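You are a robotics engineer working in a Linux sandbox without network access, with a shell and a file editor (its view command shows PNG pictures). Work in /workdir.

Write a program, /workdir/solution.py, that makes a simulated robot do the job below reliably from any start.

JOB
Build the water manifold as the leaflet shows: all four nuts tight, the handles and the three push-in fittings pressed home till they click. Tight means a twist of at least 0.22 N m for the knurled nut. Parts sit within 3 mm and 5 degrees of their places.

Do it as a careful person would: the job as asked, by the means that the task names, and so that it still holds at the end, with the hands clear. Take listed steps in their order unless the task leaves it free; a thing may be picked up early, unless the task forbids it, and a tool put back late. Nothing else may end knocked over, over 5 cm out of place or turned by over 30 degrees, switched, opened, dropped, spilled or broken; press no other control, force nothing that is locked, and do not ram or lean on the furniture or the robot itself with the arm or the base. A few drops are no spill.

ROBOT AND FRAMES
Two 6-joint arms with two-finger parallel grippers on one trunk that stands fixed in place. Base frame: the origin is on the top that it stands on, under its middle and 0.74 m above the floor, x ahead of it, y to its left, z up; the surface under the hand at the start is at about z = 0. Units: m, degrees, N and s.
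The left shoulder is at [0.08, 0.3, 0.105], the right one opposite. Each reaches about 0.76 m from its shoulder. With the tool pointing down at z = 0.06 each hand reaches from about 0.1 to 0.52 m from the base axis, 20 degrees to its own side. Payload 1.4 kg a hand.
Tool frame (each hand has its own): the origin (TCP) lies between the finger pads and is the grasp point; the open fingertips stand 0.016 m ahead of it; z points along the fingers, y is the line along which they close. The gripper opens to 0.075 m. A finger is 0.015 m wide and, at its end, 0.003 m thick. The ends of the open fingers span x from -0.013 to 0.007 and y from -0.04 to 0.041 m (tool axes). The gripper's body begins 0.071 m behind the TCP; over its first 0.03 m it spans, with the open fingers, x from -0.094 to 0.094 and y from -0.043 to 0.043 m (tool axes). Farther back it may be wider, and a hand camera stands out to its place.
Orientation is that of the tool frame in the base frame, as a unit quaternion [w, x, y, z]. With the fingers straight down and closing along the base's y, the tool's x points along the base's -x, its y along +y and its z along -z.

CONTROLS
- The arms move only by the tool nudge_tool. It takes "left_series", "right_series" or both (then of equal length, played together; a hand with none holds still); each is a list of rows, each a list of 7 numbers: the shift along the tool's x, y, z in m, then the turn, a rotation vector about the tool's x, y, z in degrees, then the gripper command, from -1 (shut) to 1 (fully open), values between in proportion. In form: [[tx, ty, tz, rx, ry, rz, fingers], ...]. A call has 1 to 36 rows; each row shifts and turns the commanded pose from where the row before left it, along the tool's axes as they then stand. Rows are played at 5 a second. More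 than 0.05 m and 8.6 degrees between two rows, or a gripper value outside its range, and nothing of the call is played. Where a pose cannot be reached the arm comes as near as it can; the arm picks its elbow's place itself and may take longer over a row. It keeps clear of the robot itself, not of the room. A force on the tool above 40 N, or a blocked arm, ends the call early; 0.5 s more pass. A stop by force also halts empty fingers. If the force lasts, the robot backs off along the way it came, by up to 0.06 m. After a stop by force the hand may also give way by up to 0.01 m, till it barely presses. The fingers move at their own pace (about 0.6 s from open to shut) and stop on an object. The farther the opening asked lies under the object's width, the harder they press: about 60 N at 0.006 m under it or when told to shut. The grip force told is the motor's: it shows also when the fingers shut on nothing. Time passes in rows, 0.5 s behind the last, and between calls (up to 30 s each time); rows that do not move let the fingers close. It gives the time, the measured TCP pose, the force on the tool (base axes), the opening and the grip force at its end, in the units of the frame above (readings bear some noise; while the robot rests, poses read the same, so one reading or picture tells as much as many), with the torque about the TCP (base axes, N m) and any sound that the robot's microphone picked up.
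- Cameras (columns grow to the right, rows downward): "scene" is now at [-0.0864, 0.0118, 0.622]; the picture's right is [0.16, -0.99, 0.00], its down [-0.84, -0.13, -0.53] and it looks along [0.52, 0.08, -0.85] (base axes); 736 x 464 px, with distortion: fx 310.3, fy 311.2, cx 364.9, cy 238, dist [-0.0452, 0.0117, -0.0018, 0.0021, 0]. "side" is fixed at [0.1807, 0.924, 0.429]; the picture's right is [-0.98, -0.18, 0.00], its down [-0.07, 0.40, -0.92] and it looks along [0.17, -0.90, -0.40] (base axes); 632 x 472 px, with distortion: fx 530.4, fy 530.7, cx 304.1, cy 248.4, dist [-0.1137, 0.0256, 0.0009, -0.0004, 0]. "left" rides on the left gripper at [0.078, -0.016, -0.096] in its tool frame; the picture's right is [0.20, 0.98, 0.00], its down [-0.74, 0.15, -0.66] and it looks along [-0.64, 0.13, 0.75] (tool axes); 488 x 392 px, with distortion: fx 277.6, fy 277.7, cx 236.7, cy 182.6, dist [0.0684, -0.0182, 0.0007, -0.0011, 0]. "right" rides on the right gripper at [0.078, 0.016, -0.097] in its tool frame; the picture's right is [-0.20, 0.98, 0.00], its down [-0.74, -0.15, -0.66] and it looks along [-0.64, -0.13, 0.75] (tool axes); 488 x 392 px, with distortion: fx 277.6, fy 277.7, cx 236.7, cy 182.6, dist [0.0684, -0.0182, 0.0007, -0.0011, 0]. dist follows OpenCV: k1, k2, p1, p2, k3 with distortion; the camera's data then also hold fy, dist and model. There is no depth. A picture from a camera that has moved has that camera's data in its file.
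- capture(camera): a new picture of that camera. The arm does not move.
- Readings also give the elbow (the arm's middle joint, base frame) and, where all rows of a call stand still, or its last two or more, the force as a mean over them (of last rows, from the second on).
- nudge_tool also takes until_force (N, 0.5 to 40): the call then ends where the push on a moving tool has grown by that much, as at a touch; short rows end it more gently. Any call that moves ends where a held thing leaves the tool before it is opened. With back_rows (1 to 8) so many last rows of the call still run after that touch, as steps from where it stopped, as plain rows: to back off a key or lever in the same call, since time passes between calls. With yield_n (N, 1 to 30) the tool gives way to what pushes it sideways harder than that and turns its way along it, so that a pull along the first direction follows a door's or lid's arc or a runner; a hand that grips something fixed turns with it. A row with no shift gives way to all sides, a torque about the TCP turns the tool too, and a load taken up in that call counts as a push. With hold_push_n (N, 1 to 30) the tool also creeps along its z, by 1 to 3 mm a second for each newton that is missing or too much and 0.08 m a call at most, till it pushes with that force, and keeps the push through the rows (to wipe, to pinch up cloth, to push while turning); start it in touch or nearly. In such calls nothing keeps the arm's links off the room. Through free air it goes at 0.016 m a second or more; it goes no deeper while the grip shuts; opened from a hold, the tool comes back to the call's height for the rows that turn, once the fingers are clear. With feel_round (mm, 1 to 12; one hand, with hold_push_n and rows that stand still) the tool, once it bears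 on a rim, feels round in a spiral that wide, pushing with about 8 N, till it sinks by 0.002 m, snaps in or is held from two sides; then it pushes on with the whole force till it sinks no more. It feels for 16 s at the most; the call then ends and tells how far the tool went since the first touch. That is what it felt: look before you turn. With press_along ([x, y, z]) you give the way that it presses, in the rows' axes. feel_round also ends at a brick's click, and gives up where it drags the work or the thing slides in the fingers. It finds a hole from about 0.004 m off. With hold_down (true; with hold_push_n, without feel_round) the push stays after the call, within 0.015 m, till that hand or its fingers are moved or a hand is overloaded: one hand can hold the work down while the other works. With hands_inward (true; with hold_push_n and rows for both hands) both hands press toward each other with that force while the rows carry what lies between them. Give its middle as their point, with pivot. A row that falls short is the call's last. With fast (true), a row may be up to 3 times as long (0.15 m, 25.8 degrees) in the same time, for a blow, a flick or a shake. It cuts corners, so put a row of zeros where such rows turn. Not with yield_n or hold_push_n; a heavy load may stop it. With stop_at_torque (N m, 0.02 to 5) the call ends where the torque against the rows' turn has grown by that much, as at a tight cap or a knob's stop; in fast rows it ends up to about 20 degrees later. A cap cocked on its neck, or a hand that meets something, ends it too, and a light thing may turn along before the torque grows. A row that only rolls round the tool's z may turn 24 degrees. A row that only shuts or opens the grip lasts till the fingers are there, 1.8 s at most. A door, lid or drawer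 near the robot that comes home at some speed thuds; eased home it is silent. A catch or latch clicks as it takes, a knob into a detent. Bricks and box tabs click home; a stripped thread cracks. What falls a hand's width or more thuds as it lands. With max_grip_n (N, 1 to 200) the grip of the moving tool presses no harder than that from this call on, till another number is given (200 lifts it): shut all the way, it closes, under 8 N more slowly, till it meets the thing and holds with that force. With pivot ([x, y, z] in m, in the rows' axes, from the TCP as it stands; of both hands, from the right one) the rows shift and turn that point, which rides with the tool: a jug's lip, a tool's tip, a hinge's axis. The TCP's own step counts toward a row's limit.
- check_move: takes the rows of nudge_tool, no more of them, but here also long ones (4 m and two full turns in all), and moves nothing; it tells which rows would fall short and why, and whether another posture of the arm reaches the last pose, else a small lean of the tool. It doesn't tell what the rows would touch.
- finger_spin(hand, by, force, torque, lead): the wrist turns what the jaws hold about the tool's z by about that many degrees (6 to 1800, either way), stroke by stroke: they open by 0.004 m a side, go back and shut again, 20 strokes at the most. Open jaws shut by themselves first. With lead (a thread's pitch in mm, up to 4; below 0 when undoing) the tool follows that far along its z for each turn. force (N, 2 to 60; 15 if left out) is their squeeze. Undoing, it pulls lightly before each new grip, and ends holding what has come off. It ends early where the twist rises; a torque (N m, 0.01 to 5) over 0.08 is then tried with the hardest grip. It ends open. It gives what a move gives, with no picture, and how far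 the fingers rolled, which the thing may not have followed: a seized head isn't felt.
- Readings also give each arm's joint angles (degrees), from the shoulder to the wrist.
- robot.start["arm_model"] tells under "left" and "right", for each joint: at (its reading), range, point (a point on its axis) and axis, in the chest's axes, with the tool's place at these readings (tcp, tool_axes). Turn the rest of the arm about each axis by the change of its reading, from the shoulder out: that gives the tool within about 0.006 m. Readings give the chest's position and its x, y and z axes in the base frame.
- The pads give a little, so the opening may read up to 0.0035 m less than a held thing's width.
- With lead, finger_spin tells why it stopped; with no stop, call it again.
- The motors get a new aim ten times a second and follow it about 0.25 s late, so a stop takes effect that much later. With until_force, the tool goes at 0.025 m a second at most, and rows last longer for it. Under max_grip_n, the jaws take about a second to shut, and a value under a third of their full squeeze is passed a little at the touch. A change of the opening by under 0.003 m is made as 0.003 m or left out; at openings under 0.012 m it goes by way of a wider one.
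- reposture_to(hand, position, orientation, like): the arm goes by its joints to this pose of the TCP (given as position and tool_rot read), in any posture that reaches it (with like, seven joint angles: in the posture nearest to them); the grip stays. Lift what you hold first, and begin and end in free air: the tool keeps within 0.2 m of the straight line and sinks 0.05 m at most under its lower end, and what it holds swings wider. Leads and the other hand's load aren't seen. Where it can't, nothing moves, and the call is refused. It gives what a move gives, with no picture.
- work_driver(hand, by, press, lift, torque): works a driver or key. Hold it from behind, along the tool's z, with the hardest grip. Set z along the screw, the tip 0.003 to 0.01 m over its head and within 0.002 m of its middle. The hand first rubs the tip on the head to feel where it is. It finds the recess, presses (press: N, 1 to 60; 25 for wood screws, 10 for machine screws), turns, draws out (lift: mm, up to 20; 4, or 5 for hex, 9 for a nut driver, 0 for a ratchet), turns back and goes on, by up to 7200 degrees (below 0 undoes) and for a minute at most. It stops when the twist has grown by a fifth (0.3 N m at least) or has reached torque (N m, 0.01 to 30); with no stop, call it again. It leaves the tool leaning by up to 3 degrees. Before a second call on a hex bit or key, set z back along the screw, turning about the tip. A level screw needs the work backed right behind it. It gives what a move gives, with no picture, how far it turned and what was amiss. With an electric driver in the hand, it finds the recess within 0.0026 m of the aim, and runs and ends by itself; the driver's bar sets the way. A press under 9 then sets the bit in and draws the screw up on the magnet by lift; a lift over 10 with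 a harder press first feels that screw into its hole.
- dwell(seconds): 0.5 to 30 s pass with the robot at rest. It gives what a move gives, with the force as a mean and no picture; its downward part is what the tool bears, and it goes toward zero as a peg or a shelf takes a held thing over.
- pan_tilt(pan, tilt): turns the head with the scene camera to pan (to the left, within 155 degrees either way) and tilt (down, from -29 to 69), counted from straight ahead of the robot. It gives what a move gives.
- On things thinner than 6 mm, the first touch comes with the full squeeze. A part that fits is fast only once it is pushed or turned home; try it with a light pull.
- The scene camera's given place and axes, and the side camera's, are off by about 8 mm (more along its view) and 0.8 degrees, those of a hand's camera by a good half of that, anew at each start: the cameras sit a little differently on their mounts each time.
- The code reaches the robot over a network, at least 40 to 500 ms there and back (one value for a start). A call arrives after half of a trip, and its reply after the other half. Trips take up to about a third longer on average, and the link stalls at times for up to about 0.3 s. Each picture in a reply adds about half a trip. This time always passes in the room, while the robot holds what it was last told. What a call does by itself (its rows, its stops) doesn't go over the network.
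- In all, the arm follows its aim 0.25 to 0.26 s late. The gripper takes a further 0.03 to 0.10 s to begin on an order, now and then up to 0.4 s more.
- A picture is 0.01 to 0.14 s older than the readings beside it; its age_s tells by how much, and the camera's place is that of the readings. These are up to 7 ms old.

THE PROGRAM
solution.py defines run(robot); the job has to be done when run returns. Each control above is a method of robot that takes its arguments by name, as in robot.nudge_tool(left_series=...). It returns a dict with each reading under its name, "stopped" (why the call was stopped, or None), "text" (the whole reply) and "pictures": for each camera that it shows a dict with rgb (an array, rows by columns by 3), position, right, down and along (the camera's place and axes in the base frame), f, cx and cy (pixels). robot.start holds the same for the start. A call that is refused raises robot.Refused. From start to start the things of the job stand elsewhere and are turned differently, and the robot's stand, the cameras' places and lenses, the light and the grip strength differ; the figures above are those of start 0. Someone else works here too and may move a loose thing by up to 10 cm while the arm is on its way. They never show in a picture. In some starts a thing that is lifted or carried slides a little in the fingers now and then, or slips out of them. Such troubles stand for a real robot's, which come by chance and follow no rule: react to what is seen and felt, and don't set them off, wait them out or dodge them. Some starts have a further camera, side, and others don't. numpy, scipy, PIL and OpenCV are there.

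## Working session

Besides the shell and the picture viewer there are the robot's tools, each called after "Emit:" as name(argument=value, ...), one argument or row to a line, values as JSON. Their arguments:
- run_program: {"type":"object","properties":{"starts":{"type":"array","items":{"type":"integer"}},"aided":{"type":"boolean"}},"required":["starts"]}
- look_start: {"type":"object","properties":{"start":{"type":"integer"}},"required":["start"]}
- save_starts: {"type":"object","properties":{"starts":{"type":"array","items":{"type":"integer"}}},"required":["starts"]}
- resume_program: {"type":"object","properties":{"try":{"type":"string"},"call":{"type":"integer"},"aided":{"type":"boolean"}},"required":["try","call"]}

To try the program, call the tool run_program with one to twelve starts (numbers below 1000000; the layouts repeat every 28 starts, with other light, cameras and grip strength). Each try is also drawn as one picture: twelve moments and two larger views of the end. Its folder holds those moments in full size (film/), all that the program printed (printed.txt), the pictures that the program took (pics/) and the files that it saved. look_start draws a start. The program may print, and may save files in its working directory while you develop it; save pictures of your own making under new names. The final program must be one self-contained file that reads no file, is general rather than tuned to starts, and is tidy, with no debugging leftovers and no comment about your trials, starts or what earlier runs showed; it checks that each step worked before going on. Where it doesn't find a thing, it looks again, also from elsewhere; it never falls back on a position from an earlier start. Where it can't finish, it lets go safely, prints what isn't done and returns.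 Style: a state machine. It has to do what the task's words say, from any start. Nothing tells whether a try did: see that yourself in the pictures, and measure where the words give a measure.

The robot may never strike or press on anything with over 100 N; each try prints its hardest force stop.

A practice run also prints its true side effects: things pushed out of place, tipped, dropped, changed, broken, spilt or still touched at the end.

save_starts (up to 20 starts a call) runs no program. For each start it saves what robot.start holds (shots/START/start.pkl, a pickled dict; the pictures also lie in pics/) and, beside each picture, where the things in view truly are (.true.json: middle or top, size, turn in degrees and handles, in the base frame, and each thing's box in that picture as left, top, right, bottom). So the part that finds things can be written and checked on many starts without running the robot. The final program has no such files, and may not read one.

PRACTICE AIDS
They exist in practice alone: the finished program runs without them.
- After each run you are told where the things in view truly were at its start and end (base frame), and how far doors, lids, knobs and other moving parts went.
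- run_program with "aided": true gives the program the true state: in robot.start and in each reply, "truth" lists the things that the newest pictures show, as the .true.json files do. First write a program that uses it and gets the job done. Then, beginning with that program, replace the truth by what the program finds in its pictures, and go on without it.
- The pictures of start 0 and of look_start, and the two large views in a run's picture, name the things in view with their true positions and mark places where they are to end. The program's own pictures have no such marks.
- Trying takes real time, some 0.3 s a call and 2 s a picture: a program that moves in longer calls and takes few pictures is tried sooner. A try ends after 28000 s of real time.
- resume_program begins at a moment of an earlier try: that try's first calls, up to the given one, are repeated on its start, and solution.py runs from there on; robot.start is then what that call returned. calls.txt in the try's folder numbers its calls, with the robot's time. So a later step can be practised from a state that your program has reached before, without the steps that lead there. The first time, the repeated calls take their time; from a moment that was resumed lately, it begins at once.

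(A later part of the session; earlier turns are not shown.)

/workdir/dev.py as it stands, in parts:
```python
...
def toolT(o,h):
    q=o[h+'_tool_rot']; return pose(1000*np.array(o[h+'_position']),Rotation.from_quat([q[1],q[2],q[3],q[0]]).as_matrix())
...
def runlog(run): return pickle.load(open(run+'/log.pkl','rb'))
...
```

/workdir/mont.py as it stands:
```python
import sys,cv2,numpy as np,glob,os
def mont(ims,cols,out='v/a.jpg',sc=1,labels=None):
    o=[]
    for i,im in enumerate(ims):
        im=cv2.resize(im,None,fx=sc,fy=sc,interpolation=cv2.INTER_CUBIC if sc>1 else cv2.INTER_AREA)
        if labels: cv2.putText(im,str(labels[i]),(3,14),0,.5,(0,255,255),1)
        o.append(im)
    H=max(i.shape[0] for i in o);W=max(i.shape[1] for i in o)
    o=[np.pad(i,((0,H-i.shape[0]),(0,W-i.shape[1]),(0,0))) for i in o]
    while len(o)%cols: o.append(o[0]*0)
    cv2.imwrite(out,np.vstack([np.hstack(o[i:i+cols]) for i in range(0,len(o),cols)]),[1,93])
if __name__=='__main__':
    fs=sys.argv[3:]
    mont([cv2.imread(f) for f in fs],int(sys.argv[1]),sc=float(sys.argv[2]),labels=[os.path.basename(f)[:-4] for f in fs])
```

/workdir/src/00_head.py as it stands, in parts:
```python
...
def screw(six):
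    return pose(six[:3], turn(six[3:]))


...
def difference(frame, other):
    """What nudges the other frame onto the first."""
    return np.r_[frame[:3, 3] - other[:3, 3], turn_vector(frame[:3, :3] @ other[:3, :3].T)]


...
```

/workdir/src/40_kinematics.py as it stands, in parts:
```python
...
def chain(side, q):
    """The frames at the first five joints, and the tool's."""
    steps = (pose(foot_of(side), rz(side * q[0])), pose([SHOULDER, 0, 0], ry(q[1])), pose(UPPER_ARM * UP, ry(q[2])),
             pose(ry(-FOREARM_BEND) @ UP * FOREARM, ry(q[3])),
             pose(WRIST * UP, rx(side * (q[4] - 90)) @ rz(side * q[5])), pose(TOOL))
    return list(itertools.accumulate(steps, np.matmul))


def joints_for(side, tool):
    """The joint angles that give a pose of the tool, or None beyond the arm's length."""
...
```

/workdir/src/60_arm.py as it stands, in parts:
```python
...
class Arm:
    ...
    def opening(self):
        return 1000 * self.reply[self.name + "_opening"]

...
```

```bash
cd /workdir && sed -n '/plan/,$p' runs/009_start9/say.txt | grep -v 'see board ok' | grep -v '^  ' | tr -s ' ' | cut -c1-300 | head -40
```

```text
[25] plan cartridge [-45. 40. 54.6] 2.49 right 10 [ 418.9 -409.6 0. ] -16.97
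[28] see cartridge ok 0.75 n147 vis0.77 m5 [ -4.6 -10.3 -6.3 -0.2 -1.2 -2.3]
[31] see cartridge ok 0.75 n179 vis0.79 m3 [ 0.6 0. -1.7 -1.5 -0.8 -0. ]
[32] grasp err [-0.8 0.3 0.6 0.2 0.1 -0. ] [ 413.5 -405.5 0. ]
[33] gripped low [ 413.5 -405.5 -0.1] tilt [-0. 0.] lag [ 0. -0.4 0.4 0. -0.1 -0. ] F [-0.2, 0.7, 0.1] T [0.01, 0.0, -0.02] open 12.90 51.10
[34] see load ok 0.67 n134 vis0.64 m1 [-0.1 0.4 -0.5 -0.6 0.4 0.4]
[35] lifted low [ 406.3 -402.7 39.1] tilt [-0. -0.4] lag [ 0.6 0.5 -4.5 0.2 0.7 0.1] F [-1.1, -0.8, -2.7] T [-0.02, -0.03, 0.05] open 12.90 51.20
[36] see load ok 0.73 n143 vis0.62 m1 [-0. 0.2 -0.6 -0.7 0.1 0.1]
[36] hold [ 1. -0.5 -1. -0.4 -1.2 0. ]
[40] see load ok 0.58 n112 vis0.62 m0 [-0. 0.2 -0.4 -0.3 0. 0. ]
[40] see board NO 0.27 n224 vis0.46 m4 [ 5.1 4.5 1.6 -1.2 0.6 0.1]
[40] align [ 0.3 -0.5 -3.6 -0.3 0. 0.2] hold [ 1.2 -0.5 -1.2 -0.4 -1.5 0. ]
[42] see load ok 0.59 n116 vis0.63 m0 [-0.1 0.1 -0.4 -0.2 -0. 0. ]
[42] see board NO 0.28 n224 vis0.45 m5 [ 5.4 5.2 1.4 -1.1 0.7 0.1]
[42] align [-0.8 -0.2 0.6 0.1 -0.2 -0. ] hold [ 1.4 -0.5 -1.5 -0.3 -1.6 0. ]
[44] see load ok 0.58 n114 vis0.63 m0 [-0.2 0.1 -0.2 -0.3 -0.1 -0.1]
[44] see board NO 0.26 n212 vis0.46 m5 [ 5.3 3.9 1.5 -1.2 0.6 0.6]
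[44] align [ 0.2 -0.5 0.3 0.1 -0.5 -0.1] hold [ 1.6 -0.5 -1.7 -0.2 -1.8 0. ]
[44] target [267.1 -62.4 54.6]
[45] down 26 low [267.3 -62.5 85.8] tilt [-0.6 -0.2] lag [-0.2 -0.2 5.2 0.2 -0.6 -0.1] F [1.5, 1.0, 3.4] T [-0.07, 0.06, 0.0] open 12.90 51.00
[46] down 21 low [267.8 -62.7 85.6] tilt [-0.8 -0.4] lag [ 0. -0.6 9.9 0.4 -0.8 -0.2] F [1.3, 1.8, 7.8] T [-0.07, 0.04, -0.03] open 12.90 50.80
[47] down 13 low [267.3 -62.7 85.6] tilt [-1.3 -1.3] lag [-0.8 -1.3 17.8 1.3 -1.3 -0.2] F [-0.6, 0.8, 8.8] T [-0.06, 0.02, 0.01] open 12.90 51.00
[48] down 0 low [267.6 -62.4 85.2] tilt [-2. -2.] lag [-1. -1.5 30.3 2. -2. -0.2] F [1.3, 2.6, 17.5] T [-0.23, 0.22, -0.04] open 12.90 50.70
[49] down -4 low [267.9 -61.6 84.8] tilt [-2.6 -2.7] lag [-1.2 -1.2 33.8 2.8 -2.6 -0.2] F [-0.2, -0.6, 18.3] T [-0.14, 0.24, -0.02] open 12.90 51.40
[50] released low [267.2 -67.7 78.9] tilt [-2. -0.9] lag [-1.4 -6. 28.1 1. -2. -0.3] F [0.1, -0.5, 14.7] T [-0.09, 0.13, -0.03] open 26.10 0.50
[52] >> nudge_tool heard: thud, thud
[53] see board NO 0.24 n213 vis0.49 m5 [ 5.9 3.9 1.3 -1. 1. 0.8]
[53] inspect cartridge 0.35 [-0.2 0.2 2.5 -0.9 -0.9 0. ] z 57.09
[53] plan ring [-45. 40. 83.6] 3.37 left 10 [121.4 152. 0. ] -55.46
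[59] see ring ok 0.82 n146 vis1.00 m0 [ 3.1 2.7 1.5 -0.6 0.8 0.2]
[61] >> nudge_tool left hand out of reach, approached as far as the arm can: row 3 (row 3: the arm would meet the robot's body; short by 0.004 m and 0.0 degrees)
[62] see ring ok 0.81 n151 vis1.00 m0 [ 0.2 -0.1 0.3 0. -0.1 -0.2]
[63] >> nudge_tool left hand out of reach, approached as far as the arm can: row 1 (row 1: the arm would meet the robot's body; short by 0.009 m and 0.0 degrees)
[63] grasp err [-3.2 1.1 17.6 -0. 0. -0. ] [122.2 152.5 0. ]
[64] gripped low [120.7 151.5 -1. ] tilt [-0.1 0.1] lag [ 0.2 0.2 -1. -0. -0.1 -0.1] F [0.2, -1.7, 0.9] T [-0.01, -0.01, 0.0] open 0.00 37.00
[65] see load ok 0.86 n137 vis0.85 m4 [ 2.2 0.9 0.5 -0.8 0.8 0.6]
[66] lifted low [120.8 157.1 24.7] tilt [-1.2 -0.4] lag [ 0.9 0.3 -4.2 0.2 0.1 -0.1] F [0.6, -1.5, -0.1] T [-0.07, -0.05, -0.02] open 0.00 37.10
[67] see load NO 0.12 n18 vis0.84 m2 [-0.3 1.5 1.1 -1.2 -0.1 -0.1]
[67] hold [-0.2 1.6 -0.2 -1.2 -0.5 -0. ]
[67] AttributeError: 'NoneType' object has no attribute 'radians'
```

```bash
cd /workdir
sed -n '/\[165\] down/,$p' runs/009_start1/say.txt | grep -v '^  ' | tr -s ' ' | cut -c1-250 | head -9; grep -E 'board|fingers' runs/009_start9/say.txt | head -9 | tr -s ' '
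cat > stiff.py <<'E'
from dev import *
L=runlog('runs/009_start9')['log'];h='right'
aim=toolT(L[42][2],h)
for i in range(44,49):
    n,k,o=L[i]
    for r in k[h+'_series']: aim=aim@screw(np.array(r[:6])*[1e3,1e3,1e3,1,1,1])
    T=toolT(o,h);q=joints_for(1,T);dq=q-joints_for(1,aim)
    J=np.array([difference(chain(1,q+.01*u)[-1],T)/.01 for u in np.eye(6)]);tau=np.degrees(J[:,:3]/1e3)@o[h+'_ft_force']+J[:,3:]@o[h+'_torque']
    print(dq,tau,tau/np.radians(dq))
E
python3 stiff.py
```

```text
[165] down 8 low [ 365.9 -210. 66.2] tilt [ 0. -0.1] lag [-0. 0.3 1.2 0.1 -0. -0. ] F [0.4, 0.9, -0.1] T [-0.05, 0.05, -0.01] open 48.50 50.00
[166] down 0 low [ 366.2 -209.8 59.3] tilt [-0.1 -0. ] lag [ 0.1 0.4 2.2 0.1 -0.1 0.1] F [1.2, 0.3, 0.4] T [-0.01, 0.02, -0.01] open 48.50 50.20
[167] down -4 low [ 366.5 -210.1 56.4] tilt [-0.2 -0.1] lag [ 0.4 0.1 3.4 0.1 -0.2 0.1] F [1.7, 0.4, 2.4] T [-0.01, 0.04, -0.01] open 48.50 50.30
[168] >> nudge_tool heard: snap
[168] pushed low [ 369.4 -209.4 52. ] tilt [-2.5 -0.9] lag [ 1.5 0.3 -1.8 0.9 -2.5 -0.1] F [-2.3, -0.5, 26.7] T [0.11, -0.02, -0.08] open 48.50 49.80
[169] >> nudge_tool stops so far: 1, the hardest at 96 N | stopped in row 1 (right hand): the force on the tool passed its limit at 96 N (the readings are from after the stop); the commanded pose is now the measured one
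[169] Traceback (most recent call last):
<run_path>.Trouble: stopped in row 1 (right hand): the force on the tool passed its limit at 96 N (the readings are from after the stop); the commanded pose is now the measured one

[6] see board ok 0.72 n444 vis0.75 m2 [ 0.7 3.7 6.2 -0.3 1. -0.1]
[9] see fingers ok 0.83 n259 vis0.98 m4 [3.8 0.9 1.9 0.1 0.5 0.3]
[9] see board NO 0.34 n170 vis0.36 m2 [ 1.4 0.3 1.9 -0.4 -0.5 -0.6]
[11] see fingers ok 0.89 n285 vis1.00 m1 [-0.1 -0. 0. -0. 0.2 -0.1]
[11] see board NO 0.31 n338 vis0.62 m1 [-2.4 -2.5 1. 0.1 1.2 -1.8]
[13] see fingers ok 0.91 n292 vis1.00 m2 [-0. -0.1 -0.1 -0. -0.1 -0.1]
[13] see board NO 0.33 n263 vis0.51 m0 [-0.1 0.9 2.4 -0.5 0.8 -0. ]
[19] see fingers ok 0.94 n290 vis0.96 m4 [ 1.9 1.2 -1.3 0.1 -0.1 -0.6]
[19] see board NO 0.28 n185 vis0.46 m0 [-1.9 1.4 -1.9 0. -0. -0.2]
[ 0.187 -0.439 -0.662  0.652  0.29   0.194] [-0.146 -0.85  -1.132 -0.297  0.103 -0.03 ] [-44.708 110.823  97.988 -26.111  20.385  -8.941]
[ 0.131 -0.799 -1.315  1.301  0.334  0.231] [ 0.036 -2.13  -2.336 -0.397  0.04   0.02 ] [ 15.529 152.842 101.829 -17.501   6.778   4.867]
[ 0.087 -1.967 -1.761  1.946  0.154  0.18 ] [ 0.313 -2.487 -2.175  0.039 -0.088  0.013] [207.565  72.434  70.777   1.16  -32.895   3.983]
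[ 0.131 -3.1   -3.291  3.629  0.241  0.15 ] [ 0.188 -4.674 -4.758 -0.375 -0.02   0.033] [82.13  86.384 82.828 -5.92  -4.813 12.541]
[ 0.156 -4.023 -3.025  3.356  0.184  0.217] [-0.096 -5.055 -4.288  0.33   0.061 -0.013] [-35.244  71.991  81.203   5.635  19.016  -3.529]
```

```bash
cd /workdir && ls && wc -l src/*.py && cat build.sh && cat debug_tail.py
```

```text
arm0.py
arm1.py
arm2.py
ba.py
ba0.py
ba1.py
build.sh
col0.py
col1.py
debug_tail.py
det0.py
dev.py
dyn0.py
e1.py
e2.py
e_common.py
fake.py
fing0.py
fingers.npy
geo0.py
geo1.pkl
geo1.py
geo2.pkl
geo2.py
geo3.py
kin.py
lf0.py
mont.py
mounts.pkl
pics
runs
shots
solution.py
src
start0
stiff.py
tr.py
ut.py
v
x0.py
   91 src/00_head.py
  314 src/10_vision.py
  101 src/20_models.py
  112 src/30_find.py
  113 src/40_kinematics.py
   63 src/50_belief.py
  145 src/60_arm.py
  181 src/70_cell.py
 1120 total
#!/bin/bash
# build.sh            -> debug build of src/*.py ; build.sh exp.py -> with experiment ; build.sh final -> stripped
cd /workdir
if [ "$1" = final ]; then cat src/*.py | grep -v '#D$' > solution.py; else cat src/*.py "$@" debug_tail.py > solution.py; fi
python3 -c "import solution"

# ---- debug harness
import pickle as _pk, time as _tm, traceback as _tb
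np.set_printoptions(suppress=True, linewidth=220, precision=1)
LOG=[]; DUMP=[]; OVER={}
def say(*a): print('[%d]'%len(LOG),*[('%.2f'%x if isinstance(x,(float,np.floating)) else x) for x in a],file=open('say.txt','a'))
def debug_sight(cell,name):
    pic,solids,view,fit,m=cell.belief.trace
    say('  see',name,'ok' if fit.accepted else 'NO','%.2f n%d vis%.2f m%.0f'%(fit.share,fit.count,fit.outline.visible,m),fit.values)
    o=fit.outline
    DUMP.append(dict(call=len(LOG),name=name,view=view,share=fit.share,ok=fit.accepted,px=pic.project(carry(view,o.points)).astype(np.float32),sup=o.support(o.travel(view)).astype(np.float16)))
class Logged:
    def __init__(s,r): s.r=r; s.start=r.start; s.Refused=r.Refused
    def __getattr__(s,n):
        def f(**k):
            o=getattr(s.r,n)(**k); c=dict(o); c['pictures']={a:{x:y for x,y in p.items() if x!='rgb'} for a,p in (o.get('pictures') or {}).items()}
            LOG.append((n,k,c))
            ex=[l for l in o['text'].split('\n') if not l.startswith(('left_','right_','chest','t:','head pan','taken','truth')) and 'joints allow a turn' not in l and l.strip()]
            if ex and n!='capture': say('  >>',n,' | '.join(ex)[:400])
            return o
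        return f
_run=run
def run(robot):
    t=_tm.process_time()
    try: _run(Logged(robot))
    except Exception: say(_tb.format_exc()); print(_tb.format_exc()[-400:])
    finally:
        say('cpu',_tm.process_time()-t)
        _pk.dump(dict(log=LOG,dump=DUMP,start={k:v for k,v in robot.start.items() if k!='pictures'}),open('log.pkl','wb'))
```

```bash
cd /workdir && cat src/00_head.py src/10_vision.py
```

```text
"""Builds the water manifold: cartridges, packing rings, nuts, handles, push-in fittings.

Lengths are in millimetres and angles in degrees; a pose is a 4 x 4 matrix in the base frame.
"""
import itertools
from dataclasses import dataclass, field

import cv2
import numpy as np
from scipy.spatial import ConvexHull
from scipy.spatial.transform import Rotation

# ---------------------------------------------------------------------------- poses

UP = np.array([0.0, 0.0, 1.0])
norm = np.linalg.norm


def rx(angle):
    c, s = np.cos(np.radians(angle)), np.sin(np.radians(angle))
    return np.array([[1, 0, 0], [0, c, -s], [0, s, c]])


def ry(angle):
    c, s = np.cos(np.radians(angle)), np.sin(np.radians(angle))
    return np.array([[c, 0, s], [0, 1, 0], [-s, 0, c]])


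def rz(angle):
    c, s = np.cos(np.radians(angle)), np.sin(np.radians(angle))
    return np.array([[c, -s, 0], [s, c, 0], [0, 0, 1]])


def turn(vector):
    return cv2.Rodrigues(np.radians(np.asarray(vector, float)))[0]


def turn_vector(matrix):
    return np.degrees(Rotation.from_matrix(matrix).as_rotvec())


def pose(place=(0, 0, 0), axes=None):
    result = np.eye(4)
    result[:3, 3] = place
    if axes is not None:
        result[:3, :3] = axes
    return result


def inverse(frame):
    return pose(-frame[:3, 3] @ frame[:3, :3], frame[:3, :3].T)


def carry(frame, points):
    return np.asarray(points) @ frame[:3, :3].T + frame[:3, 3]


def screw(six):
    return pose(six[:3], turn(six[3:]))


def unscrew(frame):
    return np.r_[frame[:3, 3], turn_vector(frame[:3, :3])]


def shifted(frame, shift):
    return pose(frame[:3, 3] + shift, frame[:3, :3])


def nudged(frame, six):
    """The frame shifted and turned about its own origin, along the base axes."""
    return pose(frame[:3, 3] + six[:3], turn(six[3:]) @ frame[:3, :3])


def difference(frame, other):
    """What nudges the other frame onto the first."""
    return np.r_[frame[:3, 3] - other[:3, 3], turn_vector(frame[:3, :3] @ other[:3, :3].T)]


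def bearing(vector):
    return float(np.degrees(np.arctan2(vector[1], vector[0])))


def angle_between(a, b):
    return float(np.degrees(np.arctan2(norm(np.cross(a, b)), np.dot(a, b))))


def ramp(value, low, high):
    return np.clip((value - low) / (high - low), 0, 1)


# ---------------------------------------------------------------------------- pictures

BENCH_COLOUR = np.array([0.16, -0.28, 5.0])


def log_colour(rgb):
    """Red against green, blue against green, and lightness, all as logarithms."""
    logs = np.log(np.maximum(rgb, 0) + 6)
    return logs[..., 0] - logs[..., 1], logs[..., 2] - logs[..., 1], logs.mean(-1)


def balanced(rgb):
    """The picture with its colour cast and brightness taken out, judged by the wooden bench."""
    colours = np.stack(log_colour(rgb[::4, ::4].astype(float)), -1).reshape(-1, 3)
    bench = BENCH_COLOUR
    for width in (0.15, 0.1, 0.07, 0.05, 0.05):
        weight = np.exp(-0.5 * (norm(colours[:, :2] - bench[:2], axis=1) / width) ** 2) * ramp(colours[:, 2], 3.6, 4.2)
        weight *= ramp(colours[:, 0] - colours[:, 1], 0.12, 0.22)
        bench = (weight @ colours + 20 * BENCH_COLOUR) / (weight.sum() + 20)
    a, b, light = BENCH_COLOUR - bench
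    return (rgb * np.exp(light + np.array([a, 0, b]) - (a + b) / 3)).astype(np.float32)


def likeness(look, rgb):
    """How well colours pass for a material, from 0 to 1."""
    if look.startswith("not "):
        return 1 - likeness(look[4:], rgb)
    a, b, light = log_colour(rgb)
    if look == "light":
        return light / 6
    if look == "red":
        return ramp(np.minimum(a, a + b), 0.25, 0.7)
    if look == "blue":
        return ramp(b - a, 0.2, 0.65)
    if look == "brass":
        return ramp(-b, 0.45, 0.85) * ramp(a, 0.9, 0.7)
    if look == "copper":
        return ramp(a, 0.55, 0.8) * ramp(-b, 0.35, 0.8)
    if look == "grey":
        return ramp(a - b, 0.4, 0.22) * ramp(b - a, 0.5, 0.3)
    if look == "wood":
        return ramp(a - b, 0.24, 0.36) * ramp(a - b, 1.0, 0.7) * ramp(np.abs(a + b + 0.1), 0.3, 0.18)
    return ramp(light, 4.3, 3.6)


def contrast(look, inside, outside):
    """How well two colours pass for the inside and the outside of a material's outline."""
    if look == "any":
        return np.ones(inside.shape[:-1])
    if look.startswith("not "):
        return contrast(look[4:], outside, inside)
    if look == "dark":
        return ramp(log_colour(outside)[2] - log_colour(inside)[2], 0.03, 0.3)
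    return ramp(likeness(look, inside) - likeness(look, outside), 0.1, 0.55)


class Picture:
    def __init__(self, data):
        self.rgb = balanced(np.asarray(data["rgb"]))
        self.size = np.array(self.rgb.shape[1::-1])
        self.focal = np.array([data["f"], data.get("fy", data["f"])], float)
        self.centre = np.array([data["cx"], data["cy"]], float)
        self.dist = np.array(data.get("dist", np.zeros(5)), float)
        u, _, v = np.linalg.svd(np.array([data["right"], data["down"], data["along"]], float).T)
        self.given = pose(1000 * np.array(data["position"], float), u @ v)
        self.camera = self.given
        self.hidden = np.zeros(self.rgb.shape[:2], np.uint8)

    def project(self, points):
        """Pixels of points that are given in the camera's frame."""
        plane = points[..., :2] / np.maximum(points[..., 2:], 1.0)
        x, y = plane[..., 0], plane[..., 1]
        k1, k2, p1, p2, k3 = self.dist
        r = np.minimum(x * x + y * y, 3.0)
        gain = 1 + r * (k1 + r * (k2 + r * k3)) + 2 * np.clip(p1 * y + p2 * x, -0.02, 0.02)
        return np.stack([x * gain + p2 * r, y * gain + p1 * r], -1) * self.focal + self.centre

    def pixels(self, points):
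        return self.project(carry(inverse(self.camera), points))

    def rays(self, pixels):
        plane = ((np.asarray(pixels, float) - self.centre) / self.focal).reshape(-1, 1, 2)
        plane = cv2.undistortPoints(plane, np.eye(3), self.dist).reshape(-1, 2)
        return np.c_[plane, np.ones(len(plane))] @ self.camera[:3, :3].T

    def at_height(self, pixels, height):
        rays, eye = self.rays(pixels), self.camera[:3, 3]
        return eye + rays * ((height - eye[2]) / np.minimum(rays[:, 2:], -1e-3))

    def shows(self, pixels, border=2):
        inside = ((pixels >= border) & (pixels <= self.size - 1 - border)).all(-1)
        at = np.clip(np.rint(pixels), 0, self.size - 1).astype(int)
        return inside & (self.hidden[at[..., 1], at[..., 0]] == 0)

    def hide(self, solids, rim=2):
        """Leaves what the solids cover out of all further searching."""
        for solid in solids:
            hull = cv2.convexHull(np.rint(self.pixels(solid.points)).clip(-5000, 5000).astype(np.int32))
            cv2.fillConvexPoly(self.hidden, hull, 1)
            cv2.polylines(self.hidden, [hull], True, 1, 2 * rim)

    def colours(self, pixels):
        flat = pixels.reshape(-1, 2).astype(np.float32)
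        padded = np.pad(flat, ((0, -len(flat) % 512 + 512), (0, 0))).reshape(-1, 512, 2)
        found = cv2.remap(self.rgb, padded, None, cv2.INTER_LINEAR, borderMode=cv2.BORDER_REPLICATE)
        return found.reshape(-1, 3)[:len(flat)].reshape(*pixels.shape[:-1], 3)


# ---------------------------------------------------------------------------- outline fitting

class Solid:
    """A convex piece of a model. With a look its outline is sought; with planes it hides others."""
    PLANES = 14

    def __init__(self, points, look=None, coarse=None, planes=None):
        self.points, self.look, self.planes = np.asarray(points, float), look, planes
        if coarse is not None:
            planes = ConvexHull(coarse).equations
            planes = planes[np.unique(planes.round(4) + 0.0, axis=0, return_index=True)[1]]
            self.planes = np.resize(planes + [0, 0, 0, 0.3], (self.PLANES, 4))

    def at(self, frame):
        planes = None if self.planes is None else self.planes @ inverse(frame)
        return type(self)(carry(frame, self.points), self.look, planes=planes)

    def unsought(self):
        return Solid(self.points, planes=self.planes)

    @staticmethod
    def sides(flat):
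        ring = cv2.convexHull(flat.astype(np.float32), returnPoints=False)[:, 0]
        return ring, np.roll(ring, -1)


class Ridge(Solid):
    """An open line of edges, listed clockwise round what it bounds as the camera sees it."""

    @staticmethod
    def sides(flat):
        return np.arange(len(flat) - 1), np.arange(1, len(flat))


def circle(radius, height, count=40):
    around = np.arange(count) * 2 * np.pi / count
    return np.c_[radius * np.cos(around), radius * np.sin(around), np.full(count, float(height))]


def disc(radius, height, look):
    return Solid(circle(radius, height), look)


def turned(profile, look=None):
    """A convex body of revolution about z, from pairs of radius and height."""
    radius = max(r for r, _ in profile)
    wide = [z for r, z in profile if r > 0.92 * radius]
    coarse = np.r_[circle(radius, min(wide), 12), circle(radius, max(wide), 12)]
    return Solid(np.concatenate([circle(r, z) for r, z in profile]), look, coarse)


def rod(radius, low, high, look=None):
    return turned([(radius, low), (radius, high)], look)


def placed(solids, frame):
    return [solid.at(frame) for solid in solids]


def covered(points, eye, solids):
    """Which points the solids hide from the eye."""
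    planes = np.array([solid.planes for solid in solids if solid.planes is not None], np.float32)
    if not len(planes) or not len(points):
        return np.zeros(len(points), bool)
    at_eye = planes[..., :3] @ eye.astype(np.float32) + planes[..., 3]
    slope = np.einsum("nk,spk->nsp", (points - eye).astype(np.float32), planes[..., :3], optimize=True)
    crossing = -at_eye / np.where(slope == 0, np.float32(1e-9), slope)
    enter = np.where(slope < 0, crossing, 0).max(-1)
    leave = np.where(slope >= 0, crossing, 1).min(-1)
    return (np.maximum(enter, 0) < np.minimum(leave, 1)).any(-1)


def gaps(points, solids):
    """How far each point is from the nearest solid, at the least."""
    planes = np.array([solid.planes for solid in solids if solid.planes is not None], np.float32).reshape(-1, 4)
    beyond = planes[:, :3] @ points.T.astype(np.float32) + planes[:, 3:]
    return beyond.reshape(-1, Solid.PLANES, len(points)).max(1).min(0, initial=1e3)


class Outline:
    """Points along the visible outlines of solids, and the picture's edges near them."""
    STEP = 0.5
    CANDIDATES = 4

    def __init__(self, picture, solids, view, spacing=3.0):
        """The view takes the solids' frame into the camera's."""
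        self.picture = picture
        self.looks = [solid.look for solid in solids]
        parts = [(np.zeros((0, 3)), np.zeros((0, 2)), np.zeros(0, int))]
        for number, solid in enumerate(solids):
            traced = self.trace(solid, view, spacing) if solid.look else None
            if traced:
                parts.append((*traced, np.full(len(traced[0]), number)))
        points, normals, owners = (np.concatenate(column) for column in zip(*parts))
        pixels = picture.project(carry(view, points))
        keep = picture.shows(pixels, 3)
        keep[keep] = ~covered(points[keep], inverse(view)[:3, 3], solids)
        self.visible = keep.sum() / max(len(keep), 1)
        self.points, self.normals, self.owners, self.pixels = points[keep], normals[keep], owners[keep], pixels[keep]
        self.offsets = self.strengths = np.zeros((len(self.points), self.CANDIDATES))

    def trace(self, solid, view, spacing):
        seen = carry(view, solid.points)
        if seen[:, 2].min() < 15:
            return None
        flat = seen[:, :2] / seen[:, 2:] * self.picture.focal
        if (flat.min(0) > 0.6 * self.picture.size).any() or (flat.max(0) < -0.6 * self.picture.size).any():
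            return None
        ring, following = solid.sides(flat)
        lengths = norm(flat[following] - flat[ring], axis=1) + 1e-9
        ends = np.cumsum(lengths)
        count = int(np.clip(ends[-1] / spacing, 12, 160))
        along = (np.arange(count) + 0.5) * ends[-1] / count
        side = np.searchsorted(ends, along)
        way = solid.points[following[side]] - solid.points[ring[side]]
        points = solid.points[following[side]] - way * ((ends[side] - along) / lengths[side])[:, None]
        step = 0.05 * way / (norm(way, axis=1, keepdims=True) + 1e-9)
        tangent = self.picture.project(carry(view, points + step)) - self.picture.project(carry(view, points - step))
        tangent /= norm(tangent, axis=1, keepdims=True) + 1e-12
        return points, np.c_[tangent[:, 1], -tangent[:, 0]]

    def search(self, reach):
        """Lists for each point the best edges of the right look within reach (pixels) across the outline."""
        if not len(self.points):
            return self
        across = np.arange(-reach - 2.5, reach + 2.51, self.STEP)
        tangents = self.normals[:, ::-1] * [1, -1]
        line = self.pixels[:, None] + across[:, None] * self.normals[:, None]
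        profile = sum(self.picture.colours(line + k * tangents[:, None]) for k in (-1, 0, 1)) / 3
        slope = norm(profile[:, 5:-3] - profile[:, 3:-5], axis=-1)
        before, peak, after = slope[:, :-2], slope[:, 1:-1], slope[:, 2:]
        inside, outside = profile[:, 1:-9], profile[:, 9:-1]
        strength = ramp(peak / (20 + 0.5 * (inside + outside).mean(-1)), 0.03, 0.2)
        strength *= (peak > before) & (peak >= after) & self.picture.shows(line[:, 5:-5])
        looks = np.array(self.looks, object)[self.owners]
        for look in set(looks):
            rows = looks == look
            strength[rows] *= np.max([contrast(one, inside[rows], outside[rows]) for one in look.split("|")], 0)
        offsets = across[5:-5] + self.STEP * np.clip(
            0.5 * (after - before) / np.maximum(2 * peak - before - after, 1e-6), -0.5, 0.5)
        best = np.argsort(-strength * (1 - 0.6 * np.abs(offsets) / (reach + 1)), axis=1)[:, :self.CANDIDATES]
        self.offsets, self.strengths = np.take_along_axis(offsets, best, 1), np.take_along_axis(strength, best, 1)
        return self

    def travel(self, view):
        """How far each point moves across the outline under another view."""
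        return ((self.picture.project(carry(view, self.points)) - self.pixels) * self.normals).sum(1)

    def match(self, travel, sigma):
        """For each point the way to its edge, and how much that counts."""
        gap = self.offsets - travel[:, None]
        weight = self.strengths * np.exp(-0.5 * (gap / sigma) ** 2)
        total = weight.sum(1)
        return (weight * gap).sum(1) / (total + 1e-9), weight.max(1, initial=0) ** 2 / (total + 0.1)

    def support(self, travel=0.0, sigma=1.0):
        gap = self.offsets - np.asarray(travel)[..., None]
        return (self.strengths * np.exp(-0.5 * (gap / sigma) ** 2)).max(-1, initial=0)

    def best_shift(self, reach):
        """The shift of the whole outline in the picture that puts the most of it on edges."""
        line = np.arange(-reach, reach + 0.1, 1.5)
        shifts = np.stack(np.meshgrid(line, line), -1).reshape(-1, 2)
        shifts = shifts[norm(shifts, axis=1) <= reach]
        score = self.support(shifts @ self.normals.T, 2.0).sum(1)
        return shifts[np.argmax(score * (1 - 0.15 * (norm(shifts, axis=1) / reach) ** 2))]


@dataclass
class Fit:
    values: np.ndarray
    information: np.ndarray
    covariance: np.ndarray
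    share: float
    count: float
    outline: Outline


def fit_outline(picture, solids, view_of, prior, reach=0, start=None, spacing=3.0, noise=1.0):
    """Finds the values for which view_of(values) lays the solids on the picture's edges.

    The prior is the covariance of the values about zero; reach is how many pixels off they may be.
    """
    belief = np.linalg.inv(prior)
    values = np.zeros(len(prior)) if start is None else np.array(start, float)
    information = np.zeros_like(belief)
    stages = [(reach, None)] * bool(reach) + [(7, (3.0, 2.2, 1.6, 1.2)), (3, (1.2, 0.9, 0.7, 0.7))]
    for span, sigmas in stages:
        outline = Outline(picture, solids, view_of(values), spacing if sigmas else 1.5 * spacing).search(span)
        if len(outline.points) < 6:
            return Fit(values, 0 * belief, prior, 0.0, 0.0, outline)
        slopes = np.stack([outline.travel(view_of(values + 0.01 * unit)) for unit in np.eye(len(values))], 1) / 0.01
        if sigmas is None:
            wanted = outline.normals @ outline.best_shift(reach)
            weight = 4.0 / len(wanted)
            values = values + np.linalg.solve(weight * slopes.T @ slopes + belief, weight * slopes.T @ wanted)
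            continue
        for sigma in sigmas:
            gap, weight = outline.match(outline.travel(view_of(values)), sigma)
            weight = weight / (noise * sigma / 0.7) ** 2
            information = slopes.T @ (slopes * weight[:, None])
            values = values + np.linalg.solve(information + belief, slopes.T @ (weight * gap) - belief @ values)
    support = outline.support(outline.travel(view_of(values)))
    return Fit(values, information, np.linalg.inv(information + belief), support.mean(), support.sum(), outline)
```

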